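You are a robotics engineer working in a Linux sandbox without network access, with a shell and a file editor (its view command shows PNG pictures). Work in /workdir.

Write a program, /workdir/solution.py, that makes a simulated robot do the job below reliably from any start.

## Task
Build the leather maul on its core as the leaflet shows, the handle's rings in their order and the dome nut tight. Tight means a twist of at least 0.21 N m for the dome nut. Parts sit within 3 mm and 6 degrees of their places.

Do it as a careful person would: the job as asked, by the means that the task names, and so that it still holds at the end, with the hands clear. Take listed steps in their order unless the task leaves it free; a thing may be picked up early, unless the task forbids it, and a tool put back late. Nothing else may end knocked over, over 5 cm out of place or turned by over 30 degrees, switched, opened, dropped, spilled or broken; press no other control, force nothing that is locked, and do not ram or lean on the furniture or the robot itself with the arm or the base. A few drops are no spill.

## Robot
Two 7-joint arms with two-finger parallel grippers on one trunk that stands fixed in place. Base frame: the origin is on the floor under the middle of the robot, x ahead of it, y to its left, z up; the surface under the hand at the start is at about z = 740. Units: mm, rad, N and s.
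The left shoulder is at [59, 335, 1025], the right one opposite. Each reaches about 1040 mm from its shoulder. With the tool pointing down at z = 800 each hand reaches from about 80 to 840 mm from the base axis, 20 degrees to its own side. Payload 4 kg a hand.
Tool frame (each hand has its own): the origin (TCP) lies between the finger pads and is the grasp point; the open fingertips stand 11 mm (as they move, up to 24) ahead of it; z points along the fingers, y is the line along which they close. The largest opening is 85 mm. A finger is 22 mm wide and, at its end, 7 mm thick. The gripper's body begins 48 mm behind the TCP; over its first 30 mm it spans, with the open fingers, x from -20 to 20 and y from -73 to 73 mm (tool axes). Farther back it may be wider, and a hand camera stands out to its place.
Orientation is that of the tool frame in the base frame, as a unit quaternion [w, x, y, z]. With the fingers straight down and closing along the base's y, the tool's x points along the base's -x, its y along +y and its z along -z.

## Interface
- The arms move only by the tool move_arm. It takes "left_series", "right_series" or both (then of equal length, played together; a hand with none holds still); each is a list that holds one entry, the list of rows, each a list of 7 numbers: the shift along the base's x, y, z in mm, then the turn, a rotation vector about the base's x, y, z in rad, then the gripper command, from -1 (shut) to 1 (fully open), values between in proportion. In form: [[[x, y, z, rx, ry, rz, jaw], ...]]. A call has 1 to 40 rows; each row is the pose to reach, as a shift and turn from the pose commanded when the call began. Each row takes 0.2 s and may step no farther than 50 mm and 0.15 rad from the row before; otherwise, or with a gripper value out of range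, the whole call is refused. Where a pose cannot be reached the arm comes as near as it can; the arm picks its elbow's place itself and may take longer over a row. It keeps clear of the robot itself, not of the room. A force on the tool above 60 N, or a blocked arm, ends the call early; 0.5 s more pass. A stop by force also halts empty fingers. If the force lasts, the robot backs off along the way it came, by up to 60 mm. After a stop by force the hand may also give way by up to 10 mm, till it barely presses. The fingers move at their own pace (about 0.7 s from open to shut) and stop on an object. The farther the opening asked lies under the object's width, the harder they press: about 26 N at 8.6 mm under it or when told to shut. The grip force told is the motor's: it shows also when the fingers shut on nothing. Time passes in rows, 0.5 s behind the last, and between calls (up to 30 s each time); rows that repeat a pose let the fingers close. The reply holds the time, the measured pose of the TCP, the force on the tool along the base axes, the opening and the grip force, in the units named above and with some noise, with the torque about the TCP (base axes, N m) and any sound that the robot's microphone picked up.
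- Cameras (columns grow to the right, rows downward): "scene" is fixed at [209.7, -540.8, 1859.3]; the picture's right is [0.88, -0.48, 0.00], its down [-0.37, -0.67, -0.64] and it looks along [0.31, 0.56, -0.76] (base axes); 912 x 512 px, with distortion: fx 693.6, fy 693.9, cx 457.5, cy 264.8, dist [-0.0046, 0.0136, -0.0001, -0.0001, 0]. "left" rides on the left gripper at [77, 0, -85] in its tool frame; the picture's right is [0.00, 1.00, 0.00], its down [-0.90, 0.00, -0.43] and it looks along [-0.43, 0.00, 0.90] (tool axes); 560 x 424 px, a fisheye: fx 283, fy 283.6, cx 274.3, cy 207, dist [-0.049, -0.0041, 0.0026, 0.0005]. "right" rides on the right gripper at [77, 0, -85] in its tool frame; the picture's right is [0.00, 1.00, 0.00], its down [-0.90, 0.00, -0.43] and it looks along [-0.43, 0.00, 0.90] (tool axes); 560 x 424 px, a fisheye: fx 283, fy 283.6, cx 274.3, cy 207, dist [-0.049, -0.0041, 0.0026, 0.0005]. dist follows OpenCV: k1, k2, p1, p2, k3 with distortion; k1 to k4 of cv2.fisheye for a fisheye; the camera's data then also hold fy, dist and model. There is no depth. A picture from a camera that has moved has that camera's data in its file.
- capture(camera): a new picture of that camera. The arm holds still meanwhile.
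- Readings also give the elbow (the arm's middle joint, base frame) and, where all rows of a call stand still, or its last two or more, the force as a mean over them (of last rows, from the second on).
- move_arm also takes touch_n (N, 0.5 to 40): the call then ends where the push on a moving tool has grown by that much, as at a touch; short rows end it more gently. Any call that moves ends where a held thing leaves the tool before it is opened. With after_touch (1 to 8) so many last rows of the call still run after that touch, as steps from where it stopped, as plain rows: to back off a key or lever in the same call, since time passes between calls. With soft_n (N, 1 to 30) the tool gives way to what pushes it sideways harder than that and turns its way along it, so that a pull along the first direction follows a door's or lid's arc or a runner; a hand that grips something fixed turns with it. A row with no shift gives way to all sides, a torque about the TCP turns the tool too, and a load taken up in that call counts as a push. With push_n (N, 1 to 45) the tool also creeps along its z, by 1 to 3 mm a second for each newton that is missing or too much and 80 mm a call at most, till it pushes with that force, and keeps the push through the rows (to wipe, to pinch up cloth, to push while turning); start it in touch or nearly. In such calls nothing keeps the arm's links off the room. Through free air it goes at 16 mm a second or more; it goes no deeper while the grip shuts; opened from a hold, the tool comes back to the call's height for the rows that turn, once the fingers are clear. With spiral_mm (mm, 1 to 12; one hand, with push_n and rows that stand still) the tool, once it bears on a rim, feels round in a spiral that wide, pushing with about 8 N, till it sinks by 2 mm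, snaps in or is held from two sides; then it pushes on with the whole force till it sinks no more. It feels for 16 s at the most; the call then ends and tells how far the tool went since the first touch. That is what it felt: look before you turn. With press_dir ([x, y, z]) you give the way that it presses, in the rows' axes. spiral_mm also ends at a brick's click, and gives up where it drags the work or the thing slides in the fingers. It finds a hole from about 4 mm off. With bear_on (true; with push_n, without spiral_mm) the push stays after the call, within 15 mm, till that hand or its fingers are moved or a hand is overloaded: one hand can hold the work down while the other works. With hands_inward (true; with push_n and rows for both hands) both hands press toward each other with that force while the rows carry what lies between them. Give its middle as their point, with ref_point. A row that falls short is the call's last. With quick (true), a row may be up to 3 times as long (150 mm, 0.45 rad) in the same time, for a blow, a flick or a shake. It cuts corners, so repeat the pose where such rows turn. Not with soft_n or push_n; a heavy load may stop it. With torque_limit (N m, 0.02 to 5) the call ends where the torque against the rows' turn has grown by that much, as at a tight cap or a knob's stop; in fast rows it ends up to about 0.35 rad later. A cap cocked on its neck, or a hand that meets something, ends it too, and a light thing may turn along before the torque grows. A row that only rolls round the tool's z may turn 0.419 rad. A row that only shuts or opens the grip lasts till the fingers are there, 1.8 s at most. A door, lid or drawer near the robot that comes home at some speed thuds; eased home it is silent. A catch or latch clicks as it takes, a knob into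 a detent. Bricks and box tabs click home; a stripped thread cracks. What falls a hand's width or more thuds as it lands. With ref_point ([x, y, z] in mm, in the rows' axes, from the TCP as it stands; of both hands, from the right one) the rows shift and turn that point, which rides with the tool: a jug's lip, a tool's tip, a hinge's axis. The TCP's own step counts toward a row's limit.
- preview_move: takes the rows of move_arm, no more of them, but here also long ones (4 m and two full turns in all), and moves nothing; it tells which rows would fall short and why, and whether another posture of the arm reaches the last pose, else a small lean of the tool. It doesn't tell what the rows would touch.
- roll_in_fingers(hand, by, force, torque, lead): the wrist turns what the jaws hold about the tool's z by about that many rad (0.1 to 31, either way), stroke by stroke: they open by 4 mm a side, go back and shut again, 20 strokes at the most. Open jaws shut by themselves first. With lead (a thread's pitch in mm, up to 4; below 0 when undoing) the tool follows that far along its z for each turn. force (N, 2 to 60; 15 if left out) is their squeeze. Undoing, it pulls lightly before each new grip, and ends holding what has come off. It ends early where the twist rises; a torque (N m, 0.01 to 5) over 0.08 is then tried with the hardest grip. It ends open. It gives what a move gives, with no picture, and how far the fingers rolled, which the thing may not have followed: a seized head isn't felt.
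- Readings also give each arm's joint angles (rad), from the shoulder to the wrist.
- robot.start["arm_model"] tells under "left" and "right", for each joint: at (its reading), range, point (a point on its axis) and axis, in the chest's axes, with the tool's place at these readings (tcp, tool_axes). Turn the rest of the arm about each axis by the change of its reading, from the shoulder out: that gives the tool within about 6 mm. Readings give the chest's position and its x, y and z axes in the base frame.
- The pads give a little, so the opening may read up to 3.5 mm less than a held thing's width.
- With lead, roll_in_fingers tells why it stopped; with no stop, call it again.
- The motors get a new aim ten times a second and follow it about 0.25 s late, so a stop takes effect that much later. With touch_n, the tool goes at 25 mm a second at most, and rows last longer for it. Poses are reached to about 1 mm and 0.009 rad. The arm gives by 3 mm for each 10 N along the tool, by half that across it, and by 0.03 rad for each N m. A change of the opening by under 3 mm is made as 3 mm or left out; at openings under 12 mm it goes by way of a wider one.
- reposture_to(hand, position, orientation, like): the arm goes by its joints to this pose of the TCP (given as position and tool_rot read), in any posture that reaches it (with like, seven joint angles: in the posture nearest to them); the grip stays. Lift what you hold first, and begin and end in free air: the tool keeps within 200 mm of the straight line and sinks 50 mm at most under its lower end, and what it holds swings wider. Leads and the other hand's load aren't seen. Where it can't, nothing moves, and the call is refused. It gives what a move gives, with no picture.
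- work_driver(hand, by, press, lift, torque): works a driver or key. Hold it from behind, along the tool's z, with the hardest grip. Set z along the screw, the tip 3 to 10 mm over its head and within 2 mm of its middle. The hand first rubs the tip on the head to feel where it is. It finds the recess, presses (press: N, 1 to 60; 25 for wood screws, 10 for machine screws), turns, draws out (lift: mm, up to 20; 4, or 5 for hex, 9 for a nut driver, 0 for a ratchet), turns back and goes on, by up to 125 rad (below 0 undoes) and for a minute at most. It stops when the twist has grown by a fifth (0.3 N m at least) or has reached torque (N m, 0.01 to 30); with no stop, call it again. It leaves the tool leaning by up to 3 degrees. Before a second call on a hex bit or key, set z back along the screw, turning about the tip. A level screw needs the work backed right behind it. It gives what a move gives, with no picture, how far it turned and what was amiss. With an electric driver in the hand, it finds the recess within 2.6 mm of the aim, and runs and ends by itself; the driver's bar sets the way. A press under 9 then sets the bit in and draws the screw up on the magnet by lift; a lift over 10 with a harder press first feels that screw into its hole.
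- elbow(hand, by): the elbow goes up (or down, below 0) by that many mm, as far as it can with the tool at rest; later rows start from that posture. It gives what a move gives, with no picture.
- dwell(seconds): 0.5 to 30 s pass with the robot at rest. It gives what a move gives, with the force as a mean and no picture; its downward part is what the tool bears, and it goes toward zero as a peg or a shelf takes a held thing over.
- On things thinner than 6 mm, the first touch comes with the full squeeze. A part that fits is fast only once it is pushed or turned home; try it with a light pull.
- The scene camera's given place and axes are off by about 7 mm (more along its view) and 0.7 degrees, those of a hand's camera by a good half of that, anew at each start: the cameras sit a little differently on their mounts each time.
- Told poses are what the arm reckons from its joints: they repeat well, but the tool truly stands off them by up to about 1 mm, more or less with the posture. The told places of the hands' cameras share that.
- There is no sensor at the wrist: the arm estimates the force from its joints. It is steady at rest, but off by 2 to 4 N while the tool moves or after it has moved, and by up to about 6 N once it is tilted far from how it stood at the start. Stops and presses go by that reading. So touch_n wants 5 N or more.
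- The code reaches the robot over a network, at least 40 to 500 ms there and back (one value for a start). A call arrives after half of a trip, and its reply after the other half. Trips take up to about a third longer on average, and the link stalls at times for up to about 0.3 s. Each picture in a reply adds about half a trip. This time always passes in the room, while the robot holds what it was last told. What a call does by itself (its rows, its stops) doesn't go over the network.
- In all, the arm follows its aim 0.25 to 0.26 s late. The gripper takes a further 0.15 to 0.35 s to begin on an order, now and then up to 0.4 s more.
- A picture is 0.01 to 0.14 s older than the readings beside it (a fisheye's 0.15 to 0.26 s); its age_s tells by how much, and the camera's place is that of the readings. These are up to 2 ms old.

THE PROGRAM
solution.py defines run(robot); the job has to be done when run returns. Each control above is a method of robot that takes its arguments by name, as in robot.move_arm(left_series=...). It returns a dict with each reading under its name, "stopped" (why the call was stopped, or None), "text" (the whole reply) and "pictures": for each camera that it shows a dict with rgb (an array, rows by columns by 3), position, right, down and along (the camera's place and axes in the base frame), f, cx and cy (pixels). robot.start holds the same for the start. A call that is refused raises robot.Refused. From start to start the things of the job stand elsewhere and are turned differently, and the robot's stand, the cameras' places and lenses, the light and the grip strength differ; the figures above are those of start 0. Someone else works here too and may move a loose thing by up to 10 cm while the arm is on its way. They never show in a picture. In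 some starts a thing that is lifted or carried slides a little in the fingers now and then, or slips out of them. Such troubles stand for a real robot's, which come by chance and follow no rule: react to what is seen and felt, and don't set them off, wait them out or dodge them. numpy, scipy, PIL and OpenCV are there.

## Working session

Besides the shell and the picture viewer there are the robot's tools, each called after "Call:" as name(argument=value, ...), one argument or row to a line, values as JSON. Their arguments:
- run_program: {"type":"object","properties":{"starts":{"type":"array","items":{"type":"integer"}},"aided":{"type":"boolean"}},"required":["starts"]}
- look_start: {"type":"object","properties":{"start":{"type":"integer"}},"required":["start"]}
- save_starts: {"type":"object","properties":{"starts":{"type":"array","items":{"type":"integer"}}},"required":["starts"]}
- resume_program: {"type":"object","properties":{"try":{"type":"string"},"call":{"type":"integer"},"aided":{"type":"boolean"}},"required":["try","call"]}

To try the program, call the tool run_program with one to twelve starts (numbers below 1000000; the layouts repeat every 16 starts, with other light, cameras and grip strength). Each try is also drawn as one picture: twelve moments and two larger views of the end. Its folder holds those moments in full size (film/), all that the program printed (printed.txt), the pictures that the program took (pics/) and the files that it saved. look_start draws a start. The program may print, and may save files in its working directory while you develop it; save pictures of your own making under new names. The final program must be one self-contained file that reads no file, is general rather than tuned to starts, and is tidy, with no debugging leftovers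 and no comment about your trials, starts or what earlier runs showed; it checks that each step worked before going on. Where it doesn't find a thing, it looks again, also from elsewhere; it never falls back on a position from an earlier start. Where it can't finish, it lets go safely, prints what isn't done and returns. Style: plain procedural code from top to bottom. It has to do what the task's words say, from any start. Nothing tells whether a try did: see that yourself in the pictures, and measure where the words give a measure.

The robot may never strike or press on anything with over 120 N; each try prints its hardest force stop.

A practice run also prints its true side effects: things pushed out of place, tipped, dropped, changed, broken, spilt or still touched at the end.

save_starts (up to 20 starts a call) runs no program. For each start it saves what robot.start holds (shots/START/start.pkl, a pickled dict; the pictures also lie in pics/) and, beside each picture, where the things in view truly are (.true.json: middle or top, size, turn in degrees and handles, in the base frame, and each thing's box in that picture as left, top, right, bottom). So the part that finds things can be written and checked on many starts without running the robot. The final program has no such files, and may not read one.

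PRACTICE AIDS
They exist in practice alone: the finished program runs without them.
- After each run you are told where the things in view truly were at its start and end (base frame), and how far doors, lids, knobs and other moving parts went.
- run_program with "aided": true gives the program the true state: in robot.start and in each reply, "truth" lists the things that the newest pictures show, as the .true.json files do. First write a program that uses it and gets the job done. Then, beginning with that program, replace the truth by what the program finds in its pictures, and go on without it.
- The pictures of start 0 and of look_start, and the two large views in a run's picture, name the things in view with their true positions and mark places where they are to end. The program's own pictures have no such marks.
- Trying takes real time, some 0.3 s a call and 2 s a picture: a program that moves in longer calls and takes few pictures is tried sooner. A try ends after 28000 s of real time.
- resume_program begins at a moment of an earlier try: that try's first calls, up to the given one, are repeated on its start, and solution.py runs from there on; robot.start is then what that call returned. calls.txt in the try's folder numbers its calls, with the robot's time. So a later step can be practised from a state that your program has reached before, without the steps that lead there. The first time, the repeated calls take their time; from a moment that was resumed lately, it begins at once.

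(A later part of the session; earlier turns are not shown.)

View /workdir/v/scene0.png

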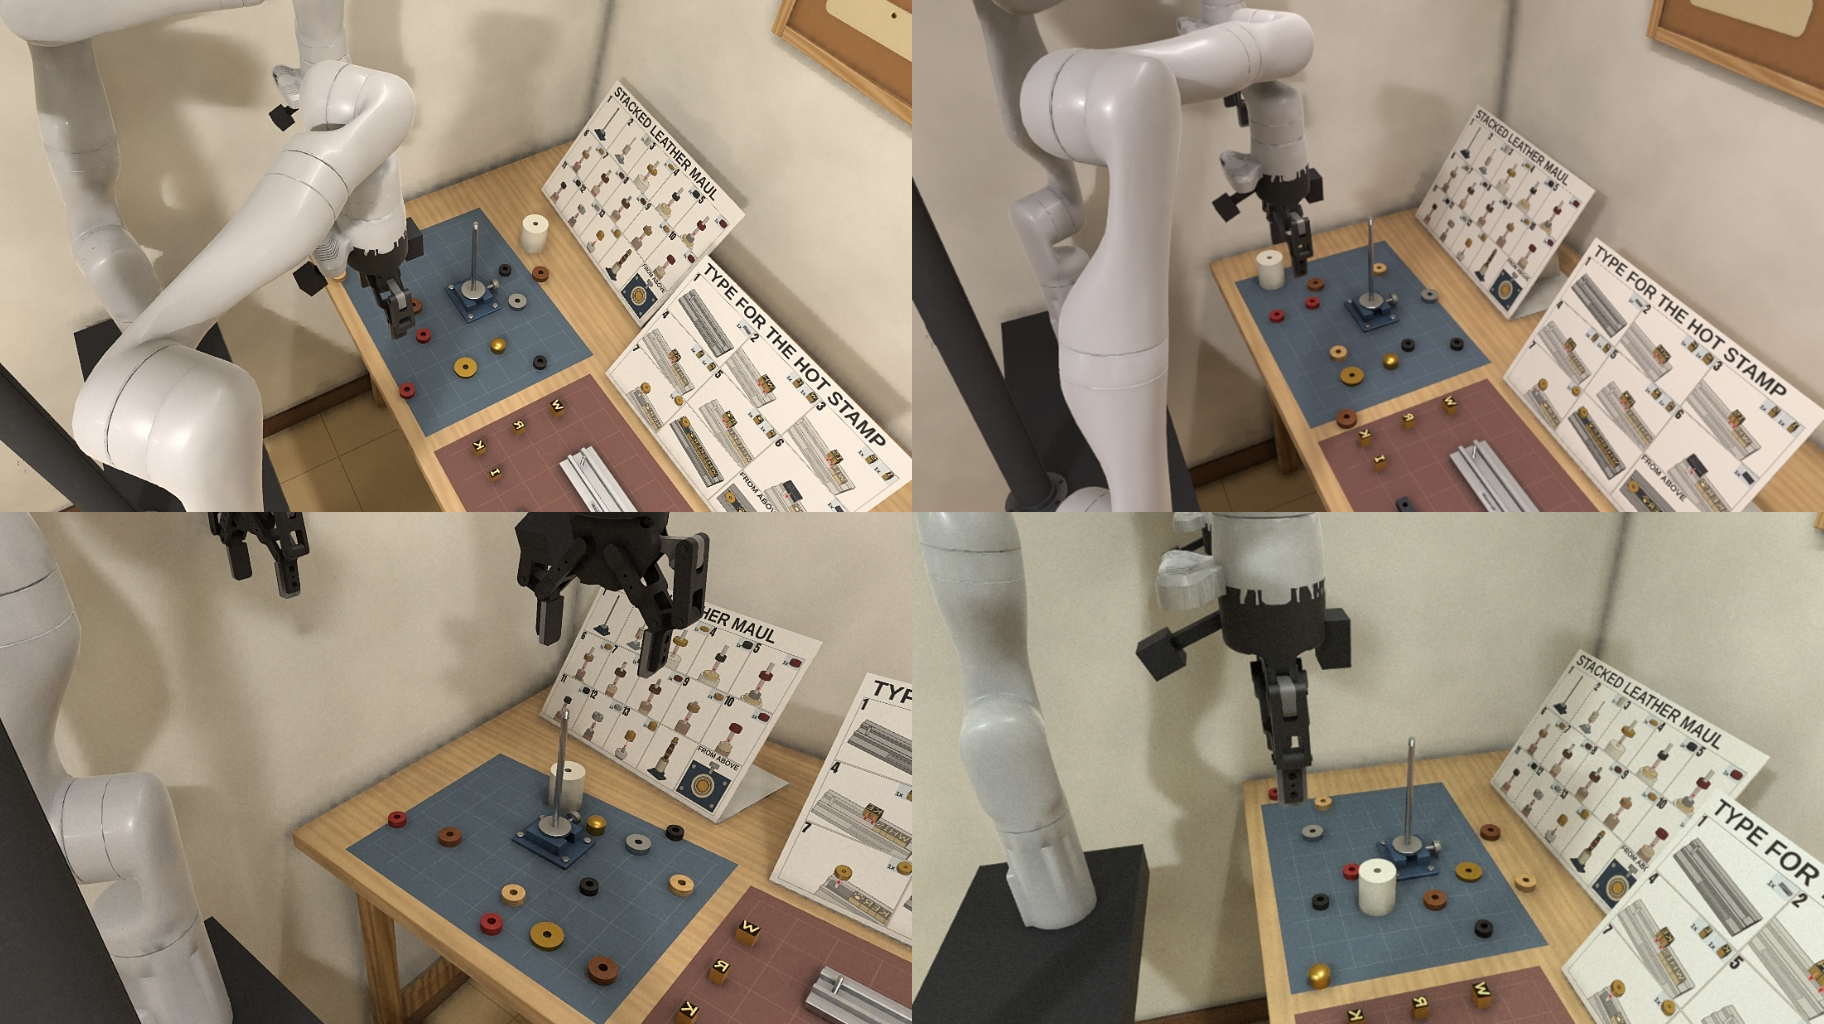

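View /workdir/v/scene1.png

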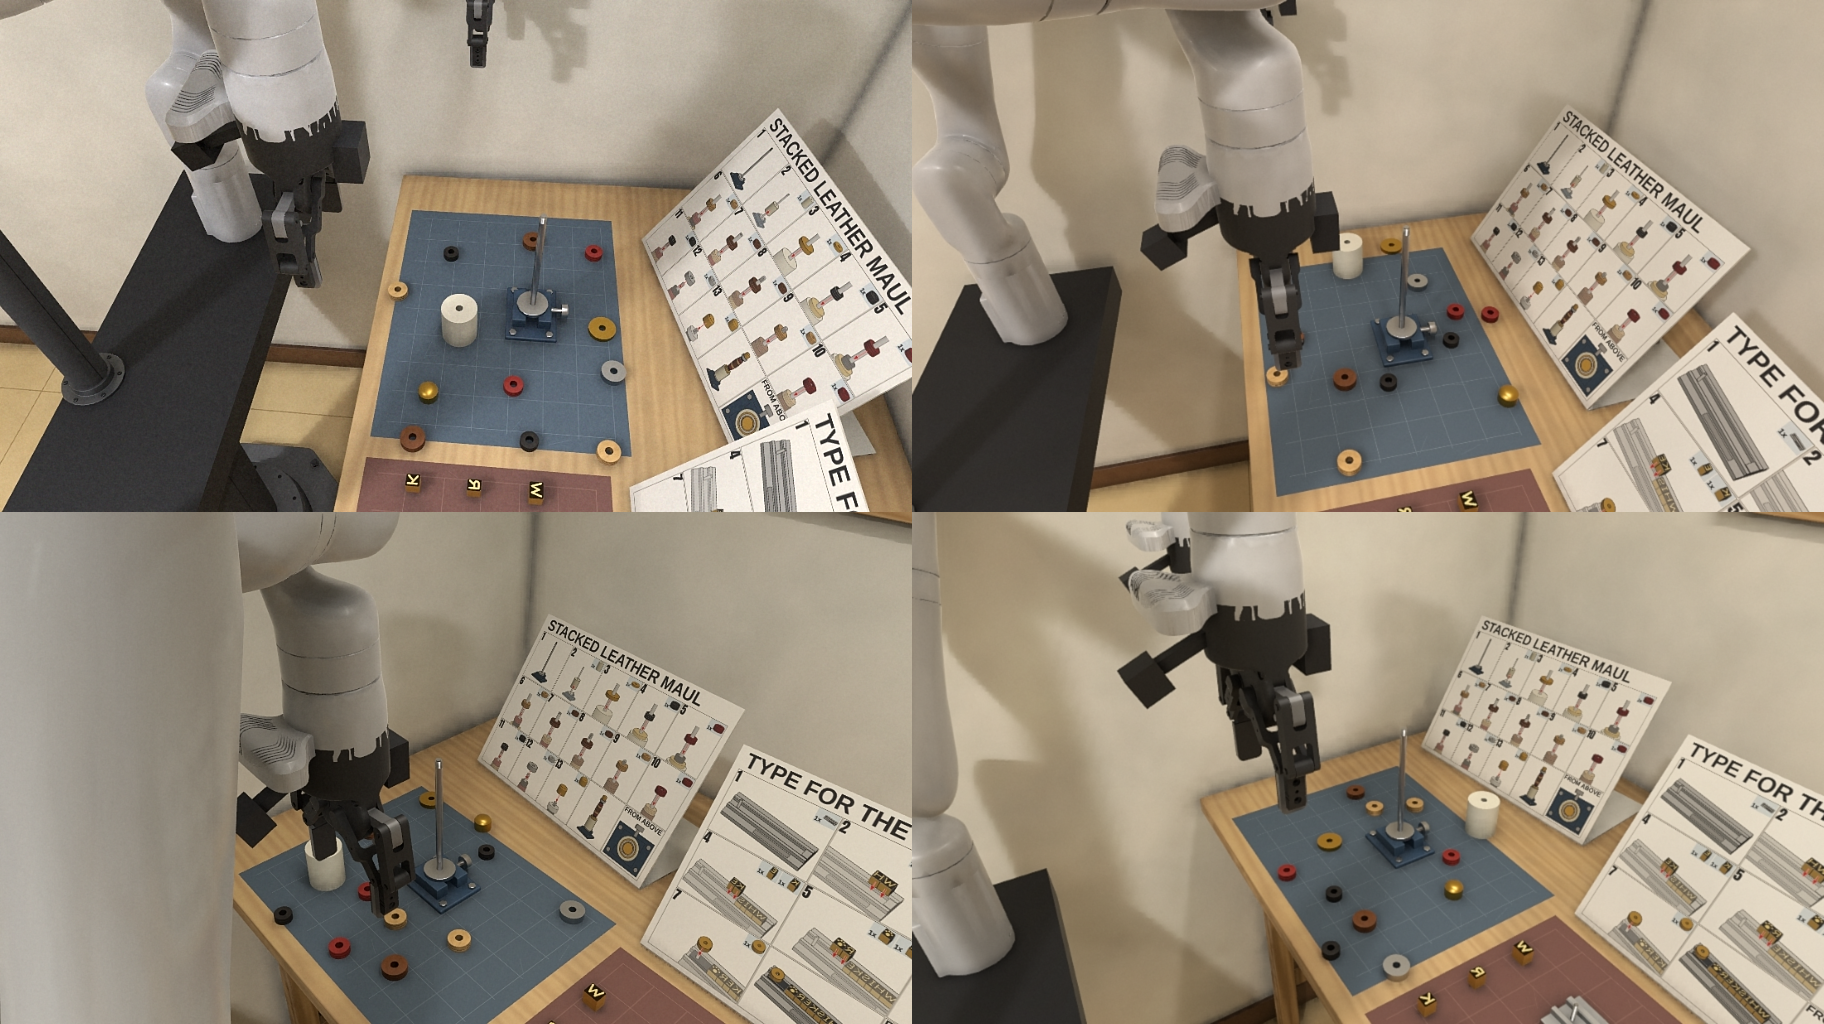

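View /workdir/v/scene2.png

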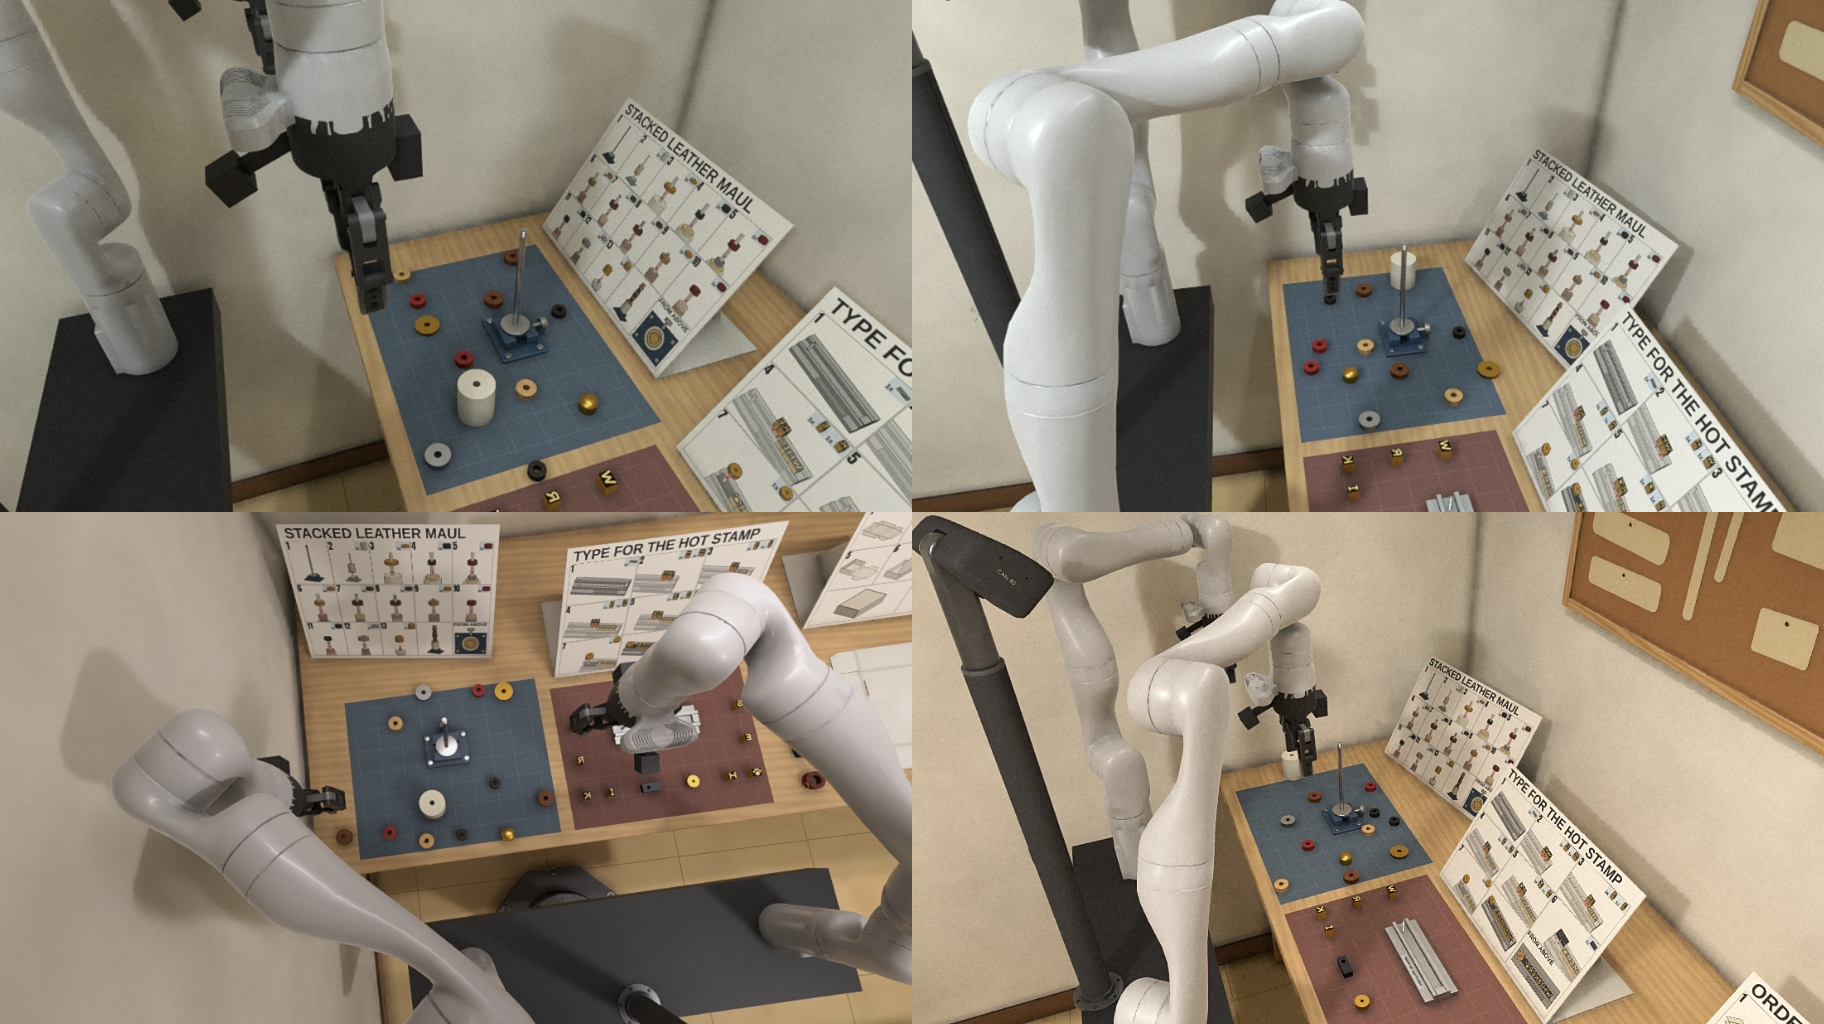

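View /workdir/v/scene3.png

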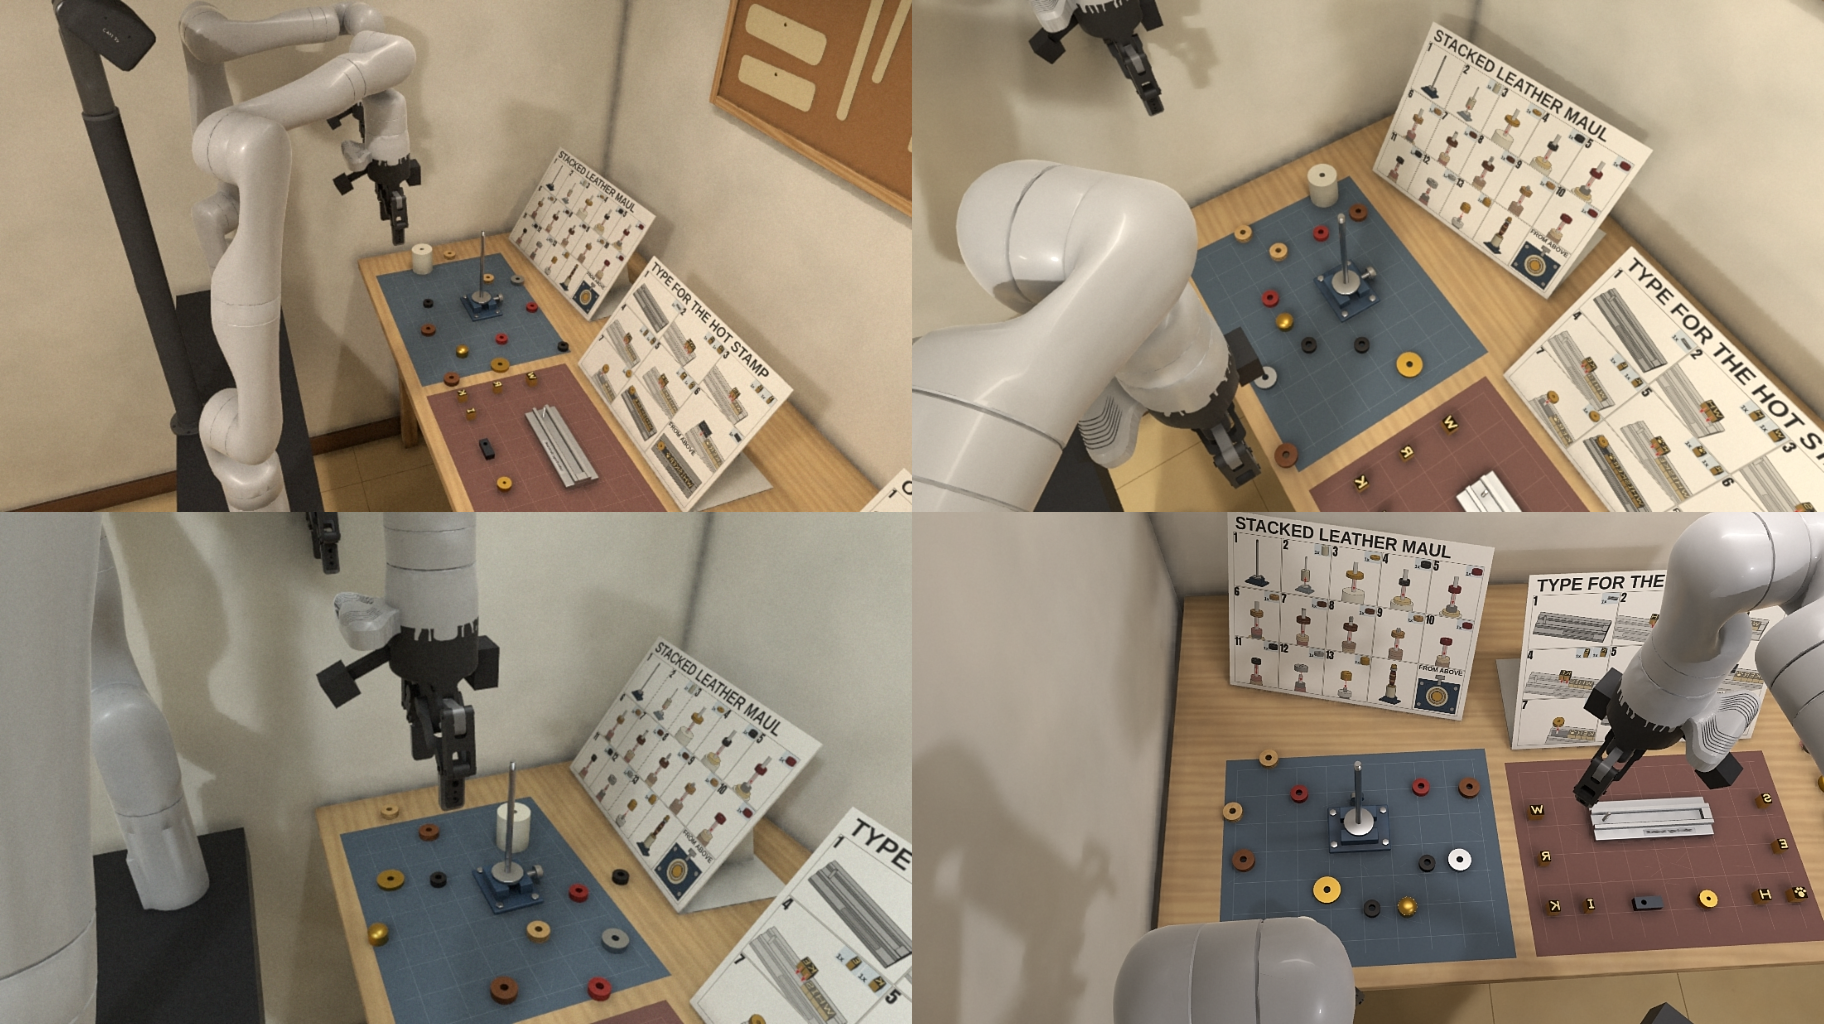

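```bash
cd /workdir; cat > tr.py <<'E'
import json,numpy as np
for i in range(16):
    d={}
    for c in ['scene','left','right']:
        for t in json.load(open(f'shots/{i}/pics/000_{c}.true.json'))['things']:
            d[(t['name'],tuple(t['centre']))]=t
    print(i,'; '.join(f"{k[0].replace(' leather ring','').replace('nylon maul ','').replace('brass ','').replace('steel ','').replace('dome ','')} {int(k[1][0])},{int(k[1][1])},{int(t['foot_top_z'][0])}" for k,t in d.items()))
E
python3 tr.py
python3 -c "
import pickle,cv2,numpy as np
from PIL import Image
s=pickle.load(open('shots/15/start.pkl','rb'))['pictures']['scene']['rgb']
a=cv2.resize(s[0:215,305:595],None,fx=4,fy=4,interpolation=cv2.INTER_CUBIC)
Image.fromarray(a).save('v/a.png')
"
```

```text
0 head 826,240,740; guard 546,33,740; black 675,-23,740; red 508,134,740; beige 420,353,740; brown 521,207,740; brown 792,157,740; beige 536,370,740; red 428,40,740; black 732,201,740; pommel 711,117,740; nut 623,45,740; k type 488,-120,740; i type 488,-175,740
1 head 442,355,740; guard 479,22,740; black 607,48,740; red 490,244,740; beige 663,286,740; brown 429,-66,740; brown 519,297,740; beige 480,85,740; red 412,237,740; black 692,10,740; pommel 717,159,740; nut 557,21,740; k type 438,-120,740; r type 518,-120,740; i type 438,-175,740; w type 598,-120,740
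2 head 682,266,740; guard 431,115,740; black 725,94,740; red 464,429,740; beige 626,34,740; brown 431,34,740; brown 489,339,740; beige 457,191,740; red 398,180,740; black 540,125,740; pommel 663,121,740; nut 656,190,740; k type 438,-70,740
3 head 515,231,740; guard 674,262,740; black 649,140,740; red 493,304,740; beige 750,216,740; brown 600,212,740; brown 750,352,740; beige 482,509,740; red 400,562,740; black 432,248,740; pommel 448,420,740; nut 407,108,740; k type 438,30,740; i type 438,-25,740; r type 518,30,740; end stop 438,-118,740
4 head 478,129,740; guard 698,149,740; black 589,-47,740; red 692,305,740; beige 696,-55,740; brown 588,324,740; brown 429,-56,740; beige 371,197,740; red 564,37,740; black 450,285,740; pommel 710,71,740; nut 442,15,740; k type 438,-120,740; i type 438,-175,740; r type 518,-120,740
5 head 587,363,740; guard 681,408,740; black 598,88,740; red 743,210,740; beige 437,134,740; brown 469,203,740; brown 535,107,740; beige 516,-31,740; red 797,191,740; black 715,149,740; pommel 700,294,740; nut 761,25,740; k type 488,-120,740; i type 488,-175,740; r type 568,-120,740; w type 648,-120,740
6 head 517,292,740; guard 761,340,740; black 738,174,740; red 544,223,740; beige 584,64,740; brown 630,339,740; brown 489,84,740; beige 542,152,740; red 452,159,740; black 425,262,740; pommel 742,-2,740; nut 781,229,740; k type 488,-120,740; i type 488,-175,740; r type 568,-120,740; end stop 488,-268,740
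7 head 836,184,740; guard 587,284,740; black 477,72,740; red 741,144,740; beige 704,327,740; brown 545,95,740; brown 700,391,740; beige 773,298,740; red 492,248,740; black 533,167,740; pommel 538,0,740; nut 694,78,740; k type 538,-70,740; i type 538,-125,740
8 head 526,51,740; guard 507,239,740; black 569,-72,740; red 541,147,740; beige 611,59,740; brown 637,261,740; brown 715,358,740; beige 499,375,740; red 508,301,740; black 734,197,740; pommel 449,-8,740; nut 686,3,740; k type 488,-120,740; i type 488,-175,740
9 head 579,400,740; guard 679,101,740; black 414,362,740; red 353,164,740; beige 595,45,740; brown 489,378,740; brown 514,127,740; beige 463,202,740; red 376,220,740; black 652,210,740; pommel 438,16,740; nut 422,129,740; k type 388,-70,740; i type 388,-125,740; r type 468,-70,740; w type 548,-70,740
10 head 412,367,740; guard 654,172,740; black 342,314,740; red 367,468,740; beige 611,428,740; brown 372,568,740; brown 396,119,740; beige 339,391,740; red 664,230,740; black 445,225,740; pommel 675,355,740; nut 328,213,740; r type 468,30,740; k type 388,30,740; w type 548,30,740; i type 388,-25,740
11 head 482,557,740; guard 618,152,740; black 653,261,740; red 652,418,740; beige 335,144,740; brown 501,430,740; brown 486,114,740; beige 580,252,740; red 429,253,740; black 620,310,740; pommel 410,358,740; nut 494,172,740; k type 388,30,740; i type 388,-25,740; r type 468,30,740; w type 548,30,740
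12 head 547,382,740; guard 603,-49,740; black 515,221,740; red 639,33,740; beige 695,272,740; brown 485,-59,740; brown 485,119,740; beige 635,415,740; red 756,122,740; black 764,-38,740; pommel 767,241,740; nut 535,18,740; k type 488,-120,740; i type 488,-175,740
13 head 710,422,740; guard 653,45,740; black 605,116,740; red 659,346,740; beige 574,352,740; brown 414,25,740; brown 743,349,740; beige 537,423,740; red 517,275,740; black 531,163,740; pommel 444,150,740; nut 516,220,740; k type 488,-70,740; i type 488,-125,740; r type 568,-70,740; end stop 488,-218,740
14 head 590,271,740; guard 373,241,740; black 712,130,740; red 633,118,740; beige 414,419,740; brown 459,-10,740; brown 464,337,740; beige 543,66,740; red 574,-48,740; black 443,216,740; pommel 635,17,740; nut 329,132,740; k type 388,-120,740; r type 468,-120,740; i type 388,-175,740; w type 548,-120,740
15 head 610,-173,740; guard 645,-256,740; black 557,-393,740; red 792,-346,740; beige 877,-358,740; brown 776,-204,740; brown 589,-543,740; beige 849,-250,740; red 650,-490,740; black 573,-280,740; pommel 522,-431,740; nut 534,-317,740; r type 423,-522,740; k type 366,-465,740; i type 327,-504,740; w type 480,-578,740
```

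View /workdir/v/a.png

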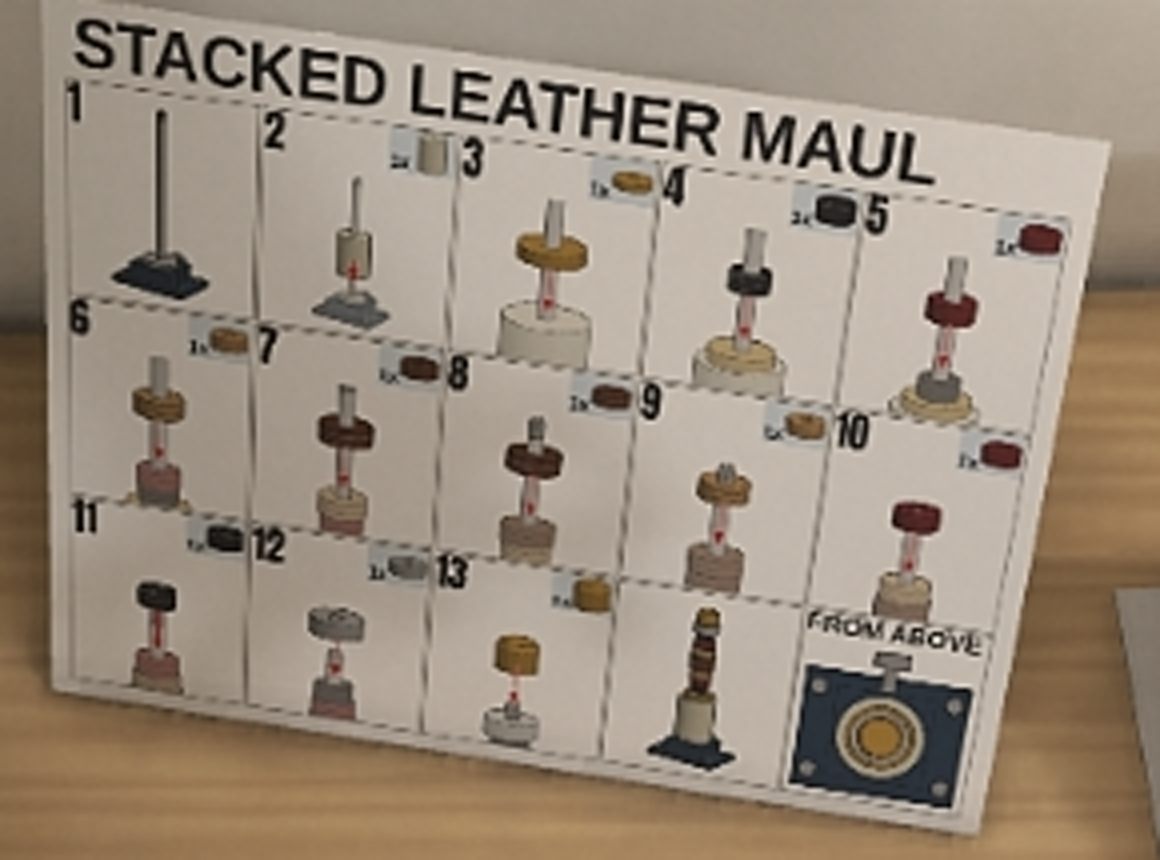

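Call:
look_start(
  start=15,
)

```text
time: 0.0
left_position: [457.6, -47.0, 1148.6]
left_tool_rot: [0.001, 0.0, 1.0, 0.0]
left_contact_force: [0.0, 0.0, 0.0]
left_moment: [0.0, 0.0, 0.0]
left_finger_gap: 85.3
left_finger_force: 0.1
left_joint angles: [0.742, 0.63, -0.045, 0.642, 0.03, 1.869, 2.374]
left_elbow: [246.1, 167.0, 1365.0]
right_position: [413.5, -484.8, 1120.8]
right_tool_rot: [0.001, 0.001, 1.0, 0.001]
right_contact_force: [0.0, 0.0, 0.0]
right_moment: [0.0, 0.0, 0.0]
right_finger_gap: 85.3
right_finger_force: 0.1
right_joint angles: [0.246, 0.202, 0.846, 1.45, -0.154, 1.557, -2.55]
right_elbow: [148.9, -316.2, 1436.1]
chest position: [-0.1, -0.1, 1024.8]
chest axes: [[1.0, 0.0002, 0.0], [-0.0002, 1.0, 0.0], [0.0, 0.0, 1.0]]
pictures: runs/002_start15/pics/000_scene.png, runs/002_start15/pics/000_right.png, runs/002_start15/pics/000_left.png
```

View /workdir/runs/002_start15/pics/000_scene.png

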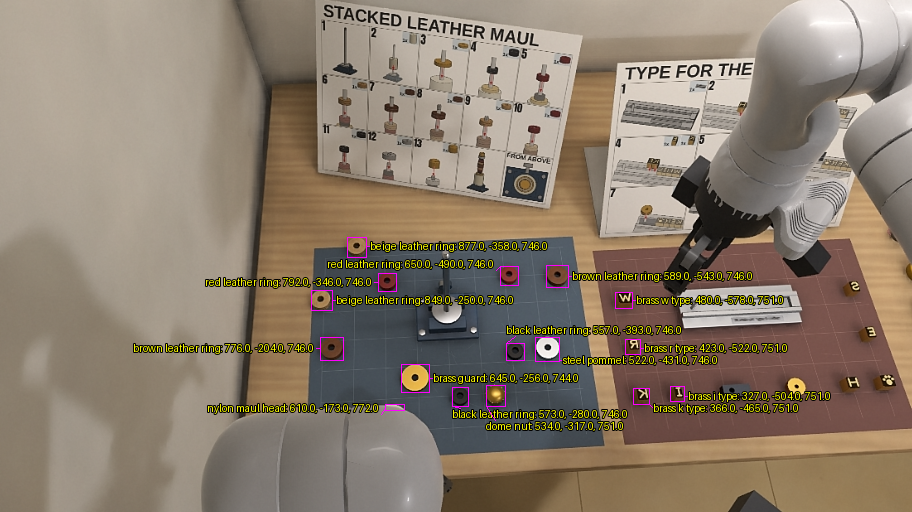

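```bash
cd /workdir; python3 -c "
import pickle,cv2,numpy as np
from PIL import Image
S=[pickle.load(open(f'shots/{i}/start.pkl','rb')) for i in range(16)]
ims=[S[i]['pictures'][c]['rgb'] for i in (15,10,3) for c in ('left','right')]
Image.fromarray(np.vstack([np.hstack(ims[0::2]),np.hstack(ims[1::2])])).save('v/a.png')
"
```

```text
(no output)
```

View /workdir/v/a.png

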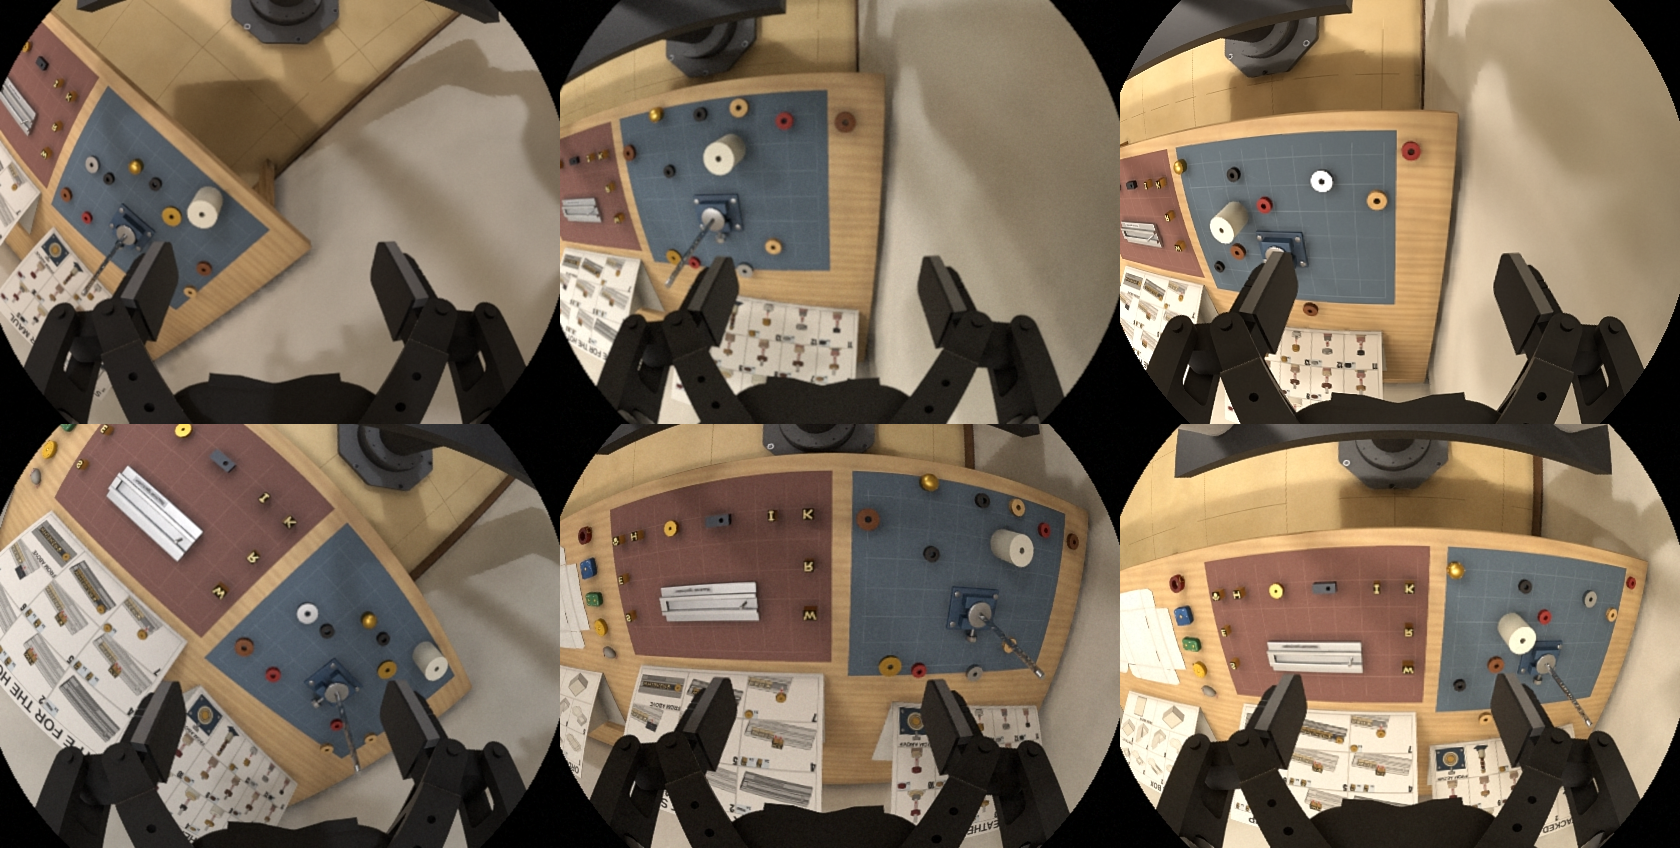

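```bash
cd /workdir; cat > cm.py <<'E'
import pickle,numpy as np
from scipy.spatial.transform import Rotation as Ro
np.set_printoptions(precision=3,suppress=True,linewidth=200)
for i in range(16):
    s=pickle.load(open(f'shots/{i}/start.pkl','rb'))
    for h in ('left','right'):
        q=s[h+'_tool_rot'];R=Ro.from_quat(q[1:]+q[:1]).as_matrix();p=np.array(s[h+'_position'])
        c=s['pictures'][h]
        print(i,h,R.T@(c['position']-p),R.T@c['right'],R.T@c['along'],c['f'],c['fy'],c['cx'],c['cy'],c['dist'],c['rgb'].shape)
    c=s['pictures']['scene'];print('   scene',c['f'],c['cx'],c['cy'],c['rgb'].shape)
E
python3 cm.py
```

```text
0 left [ 75.6   0.4 -84.1] [-0.001  1.    -0.001] [-0.428  0.001  0.904] 283.0 283.6 274.3 207.0 [-0.049 -0.004  0.003  0.001] (424, 560, 3)
0 right [ 76.93   -0.6   -85.154] [-0.     1.    -0.001] [-0.428  0.001  0.904] 283.0 283.6 274.3 207.0 [-0.049 -0.004  0.003  0.001] (424, 560, 3)
   scene 693.6 457.5 264.8 (512, 912, 3)
1 left [ 76.332   1.468 -84.05 ] [-0.003  1.     0.001] [-0.43  -0.002  0.903] 283.0 283.6 274.3 207.0 [-0.049 -0.004  0.003  0.001] (424, 560, 3)
1 right [ 76.699  -0.383 -85.201] [-0.002  1.     0.   ] [-0.43  -0.001  0.903] 283.0 283.6 274.3 207.0 [-0.049 -0.004  0.003  0.001] (424, 560, 3)
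   scene 693.6 457.5 264.8 (512, 912, 3)
2 left [ 76.2   0.9 -84.3] [ 0.001  1.    -0.   ] [-0.429  0.     0.903] 283.0 283.6 274.3 207.0 [-0.049 -0.004  0.003  0.001] (424, 560, 3)
2 right [ 76.63   -0.13  -84.954] [-0.     1.     0.001] [-0.43  -0.001  0.903] 283.0 283.6 274.3 207.0 [-0.049 -0.004  0.003  0.001] (424, 560, 3)
   scene 655.1 457.5 264.8 (512, 912, 3)
3 left [ 78.2   0.8 -84.1] [-0.002  1.     0.   ] [-0.43  -0.001  0.903] 283.0 283.6 274.3 207.0 [-0.049 -0.004  0.003  0.001] (424, 560, 3)
3 right [ 76.1   0.1 -85.3] [-0.001  1.     0.   ] [-0.43  -0.001  0.903] 283.0 283.6 274.3 207.0 [-0.049 -0.004  0.003  0.001] (424, 560, 3)
   scene 605.6 457.5 264.8 (512, 912, 3)
4 left [ 78.231   0.9   -84.357] [-0.     1.     0.001] [-0.429 -0.001  0.903] 283.0 283.6 274.3 207.0 [-0.049 -0.004  0.003  0.001] (424, 560, 3)
4 right [ 76.301   0.247 -85.5  ] [0.001 1.    0.001] [-0.429 -0.     0.903] 283.0 283.6 274.3 207.0 [-0.049 -0.004  0.003  0.001] (424, 560, 3)
   scene 659.2 457.5 264.8 (512, 912, 3)
5 left [ 75.466  -0.77  -84.048] [ 0.     1.    -0.001] [-0.432  0.001  0.902] 283.0 283.6 274.3 207.0 [-0.049 -0.004  0.003  0.001] (424, 560, 3)
5 right [ 77.428  -0.584 -85.356] [-0.001  1.    -0.001] [-0.431  0.     0.902] 283.0 283.6 274.3 207.0 [-0.049 -0.004  0.003  0.001] (424, 560, 3)
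   scene 586.7 457.5 264.8 (512, 912, 3)
6 left [ 78.269  -1.231 -84.246] [ 0.001  1.    -0.   ] [-0.431  0.001  0.903] 283.0 283.6 274.3 207.0 [-0.049 -0.004  0.003  0.001] (424, 560, 3)
6 right [ 77.101   0.246 -85.3  ] [ 0.002  1.    -0.   ] [-0.431  0.001  0.902] 283.0 283.6 274.3 207.0 [-0.049 -0.004  0.003  0.001] (424, 560, 3)
   scene 693.6 457.5 264.8 (512, 912, 3)
7 left [ 76.539  -1.725 -84.357] [-0.  1. -0.] [-0.429  0.     0.903] 283.0 283.6 274.3 207.0 [-0.049 -0.004  0.003  0.001] (424, 560, 3)
7 right [ 76.8    -0.084 -84.9  ] [ 0.001  1.    -0.   ] [-0.429  0.     0.903] 283.0 283.6 274.3 207.0 [-0.049 -0.004  0.003  0.001] (424, 560, 3)
   scene 604.7 457.5 264.8 (512, 912, 3)
8 left [ 77.396  -1.955 -84.4  ] [ 0.001  1.    -0.001] [-0.431  0.001  0.902] 283.0 283.6 274.3 207.0 [-0.049 -0.004  0.003  0.001] (424, 560, 3)
8 right [ 77.201   0.346 -85.6  ] [ 0.     1.    -0.001] [-0.431  0.001  0.902] 283.0 283.6 274.3 207.0 [-0.049 -0.004  0.003  0.001] (424, 560, 3)
   scene 610.3 457.5 264.8 (512, 912, 3)
9 left [ 76.2   1.6 -83.9] [-0.001  1.    -0.001] [-0.43   0.     0.903] 283.0 283.6 274.3 207.0 [-0.049 -0.004  0.003  0.001] (424, 560, 3)
9 right [ 76.371  -0.6   -85.347] [-0.  1.  0.] [-0.431 -0.     0.902] 283.0 283.6 274.3 207.0 [-0.049 -0.004  0.003  0.001] (424, 560, 3)
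   scene 693.6 457.5 264.8 (512, 912, 3)
10 left [ 76.932  -1.132 -84.156] [0.    1.    0.002] [-0.431 -0.001  0.902] 283.0 283.6 274.3 207.0 [-0.049 -0.004  0.003  0.001] (424, 560, 3)
10 right [ 77.301   0.345 -85.2  ] [0.001 1.    0.001] [-0.432 -0.     0.902] 283.0 283.6 274.3 207.0 [-0.049 -0.004  0.003  0.001] (424, 560, 3)
   scene 495.3 457.5 264.8 (512, 912, 3)
11 left [ 75.269  -0.4   -84.25 ] [0.    1.    0.001] [-0.431 -0.     0.902] 283.0 283.6 274.3 207.0 [-0.049 -0.004  0.003  0.001] (424, 560, 3)
11 right [ 77.   -0.3 -85. ] [0.    1.    0.001] [-0.43  -0.001  0.903] 283.0 283.6 274.3 207.0 [-0.049 -0.004  0.003  0.001] (424, 560, 3)
   scene 693.6 457.5 264.8 (512, 912, 3)
12 left [ 75.3    -0.469 -84.499] [ 0.001  1.    -0.   ] [-0.431  0.001  0.902] 283.0 283.6 274.3 207.0 [-0.049 -0.004  0.003  0.001] (424, 560, 3)
12 right [ 77.17   -0.625 -85.145] [0.001 1.    0.001] [-0.431 -0.     0.902] 283.0 283.6 274.3 207.0 [-0.049 -0.004  0.003  0.001] (424, 560, 3)
   scene 693.6 457.5 264.8 (512, 912, 3)
13 left [ 75.4   0.7 -84.2] [ 0.     1.    -0.001] [-0.43   0.001  0.903] 283.0 283.6 274.3 207.0 [-0.049 -0.004  0.003  0.001] (424, 560, 3)
13 right [ 77.   -0.4 -85. ] [ 0.001  1.    -0.001] [-0.431  0.001  0.902] 283.0 283.6 274.3 207.0 [-0.049 -0.004  0.003  0.001] (424, 560, 3)
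   scene 586.8 457.5 264.8 (512, 912, 3)
14 left [ 75.3    -0.069 -84.4  ] [-0.001  1.    -0.001] [-0.431  0.001  0.902] 283.0 283.6 274.3 207.0 [-0.049 -0.004  0.003  0.001] (424, 560, 3)
14 right [ 76.9  -0.5 -85.5] [-0.     1.    -0.002] [-0.43   0.001  0.903] 283.0 283.6 274.3 207.0 [-0.049 -0.004  0.003  0.001] (424, 560, 3)
   scene 624.9 457.5 264.8 (512, 912, 3)
15 left [ 79.134   1.9   -82.958] [0.    1.    0.001] [-0.431 -0.     0.902] 283.0 283.6 274.3 207.0 [-0.049 -0.004  0.003  0.001] (424, 560, 3)
15 right [ 76.228  -0.381 -85.753] [ 0.002  1.    -0.   ] [-0.431  0.001  0.902] 283.0 283.6 274.3 207.0 [-0.049 -0.004  0.003  0.001] (424, 560, 3)
   scene 693.6 457.5 264.8 (512, 912, 3)
```

```bash
cd /workdir; cat > lib.py <<'E'
import numpy as np, cv2, pickle
from scipy.spatial.transform import Rotation as Ro
np.set_printoptions(precision=2,suppress=True,linewidth=200)
def axes(c): return np.array([c['right'],c['down'],c['along']],float).T
def proj(c,P):
    q=(np.asarray(P,float)-c['position'])@axes(c)
    x,y,z=q[...,0],q[...,1],q[...,2];d=c['dist']
    if c['model']=='fisheye':
        r=np.hypot(x,y)+1e-12;t=np.arctan2(r,z);t2=t*t
        s=t*(1+t2*(d[0]+t2*(d[1]+t2*(d[2]+t2*d[3]))))/r
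        u,v=x*s,y*s
    else:
        x=x/z;y=y/z;r2=x*x+y*y;k=1+r2*(d[0]+r2*(d[1]+r2*d[4]))
        u=x*k+2*d[2]*x*y+d[3]*(r2+2*x*x);v=y*k+d[2]*(r2+2*y*y)+2*d[3]*x*y
    return np.stack([c['f']*u+c['cx'],c['fy']*v+c['cy']],-1)
def ray(c,uv):
    uv=np.asarray(uv,float);x=(uv[...,0]-c['cx'])/c['f'];y=(uv[...,1]-c['cy'])/c['fy'];d=c['dist']
    if c['model']=='fisheye':
        r=np.hypot(x,y)+1e-12;t=r.copy()
        for _ in range(10):
            t2=t*t;t=r/(1+t2*(d[0]+t2*(d[1]+t2*(d[2]+t2*d[3]))))
        q=np.stack([x/r*np.sin(t),y/r*np.sin(t),np.cos(t)],-1)
    else:
        a,b=x,y
        for _ in range(8):
            r2=a*a+b*b;k=1+r2*(d[0]+r2*(d[1]+r2*d[4]));a=x/k;b=y/k
        q=np.stack([a,b,np.ones_like(a)],-1);q/=np.linalg.norm(q,axis=-1,keepdims=True)
    return q@axes(c).T
def onz(c,uv,z):
    r=ray(c,uv);return c['position']+r*((z-c['position'][2])/r[...,2:3])
def start(i): return pickle.load(open(f'/workdir/shots/{i}/start.pkl','rb'))
E
python3 -c "
from lib import *
c=start(0)['pictures']['scene']
p=onz(c,[473,290],770);print(p)
for z in (930,950,960,970): print(z,proj(c,[p[0],p[1],z]))
print([onz(c,u,740) for u in [(479,208),(592,357),(426,435),(346,318)]])
print([onz(c,u,740) for u in [(541,189),(641,326),(566,146),(412,197)]])
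c=start(15)['pictures']['scene']
p=onz(c,[447,310],770);print(p)
print([onz(c,u,740) for u in [(314,248),(573,237),(604,445),(273,86),(317,170),(551,208)]])
"
```

```text
[648.27 191.62 770.  ]
930 [474.53 235.62]
950 [474.74 228.07]
960 [474.84 224.23]
970 [474.95 220.34]
[array([789.05, 410.26, 740.  ]), array([778.39, -37.47, 740.  ]), array([428.99, -28.29, 740.  ]), array([404.84, 272.03, 740.  ])]
[array([946.39, 394.5 , 740.  ]), array([905.17, -25.5 , 740.  ]), array([1084.6 ,  492.93,  740.  ]), array([671.78, 515.41, 740.  ])]
[ 693.97 -365.46  770.  ]
[array([ 949.17, -306.  ,  740.  ]), array([ 635.49, -621.38,  740.  ]), array([ 381.76, -371.92,  740.  ]), array([1274.44, -494.05,  740.  ]), array([1064.83, -418.33,  740.  ]), array([ 700.31, -641.5 ,  740.  ])]
```

```bash
cd /workdir; cat > dev.py <<'E'
import numpy as np, cv2, pickle, time
from scipy.spatial.transform import Rotation as Ro
np.set_printoptions(precision=2,suppress=True,linewidth=200)
DOWN=np.diag([-1.,1,-1])
def Rz(a): return Ro.from_rotvec([0,0,np.radians(a)]).as_matrix()
def Ry(a): return Ro.from_rotvec([0,np.radians(a),0]).as_matrix()
def Rx(a): return Ro.from_rotvec([np.radians(a),0,0]).as_matrix()
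S={}
def pose(h):
    r=S['r'];q=r[h+'_tool_rot'];return np.array(r[h+'_position']),Ro.from_quat([q[1],q[2],q[3],q[0]]).as_matrix()
def go(robot,h,p,R,jaw=1,step=40,hold=1,**kw):
    p0,R0=pose(h);d=np.array(p,float)-p0;w=Ro.from_matrix(R@R0.T).as_rotvec()
    n=int(max(1,np.ceil(np.linalg.norm(d)/step),np.ceil(np.linalg.norm(w)/0.13)))
    rows=[[*map(float,d*min(1,(i+1)/n)),*map(float,w*min(1,(i+1)/n)),float(jaw)] for i in range(n+hold)]
    r=robot.move_arm(**{h+'_series':[rows]},**kw);S['r']=r
    p1,R1=pose(h)
    print('go',h,np.array(p),'err',p1-p,np.degrees(Ro.from_matrix(R1@R.T).as_rotvec()),'stop',r['stopped'],'F',r[h+'_contact_force'],'gap',r[h+'_finger_gap'],'t',r['time'],'J',r[h+'_joint angles'],'elb',r[h+'_elbow'])
    return r
SH=[]
def shot(robot,c):
    r=robot.capture(camera=c);SH.append((c,r));pickle.dump(SH,open('shots.pkl','wb'));return r
E
cat dev.py > solution.py; cat >> solution.py <<'E'
def run(robot):
    S['r']=robot.start
    r=go(robot,'left',[560,190,1100],DOWN);print(r['text']);print(r.keys(),r['pictures'].keys())
    r=shot(robot,'left');print(r['text']);print(r.keys())
    c=np.array([648,190,0])
    for p,R in [([600,190,1020],DOWN),([648,190,1000],DOWN),([648,190,1000],Rz(-60)@DOWN),([648,190,1000],Rz(40)@DOWN),([540,190,1050],DOWN),([520,190,900],Ry(-30)@DOWN),([560,150,940],Ry(-50)@DOWN),([500,190,1050],Ry(-20)@DOWN),([780,190,1040],Ry(-20)@DOWN),([500,190,1100],DOWN)]:
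        go(robot,'left',p,R);shot(robot,'left')
    go(robot,'left',[500,250,1050],DOWN,jaw=-0.3,hold=4)
    go(robot,'right',[500,0,1100],Rz(90)@Ry(-65)@DOWN)
    shot(robot,'right');shot(robot,'left')
    go(robot,'left',[500,250,1050],Rz(-90)@DOWN,jaw=-0.3,hold=4)
    shot(robot,'right');shot(robot,'scene')
E
```

```text
(no output)
```

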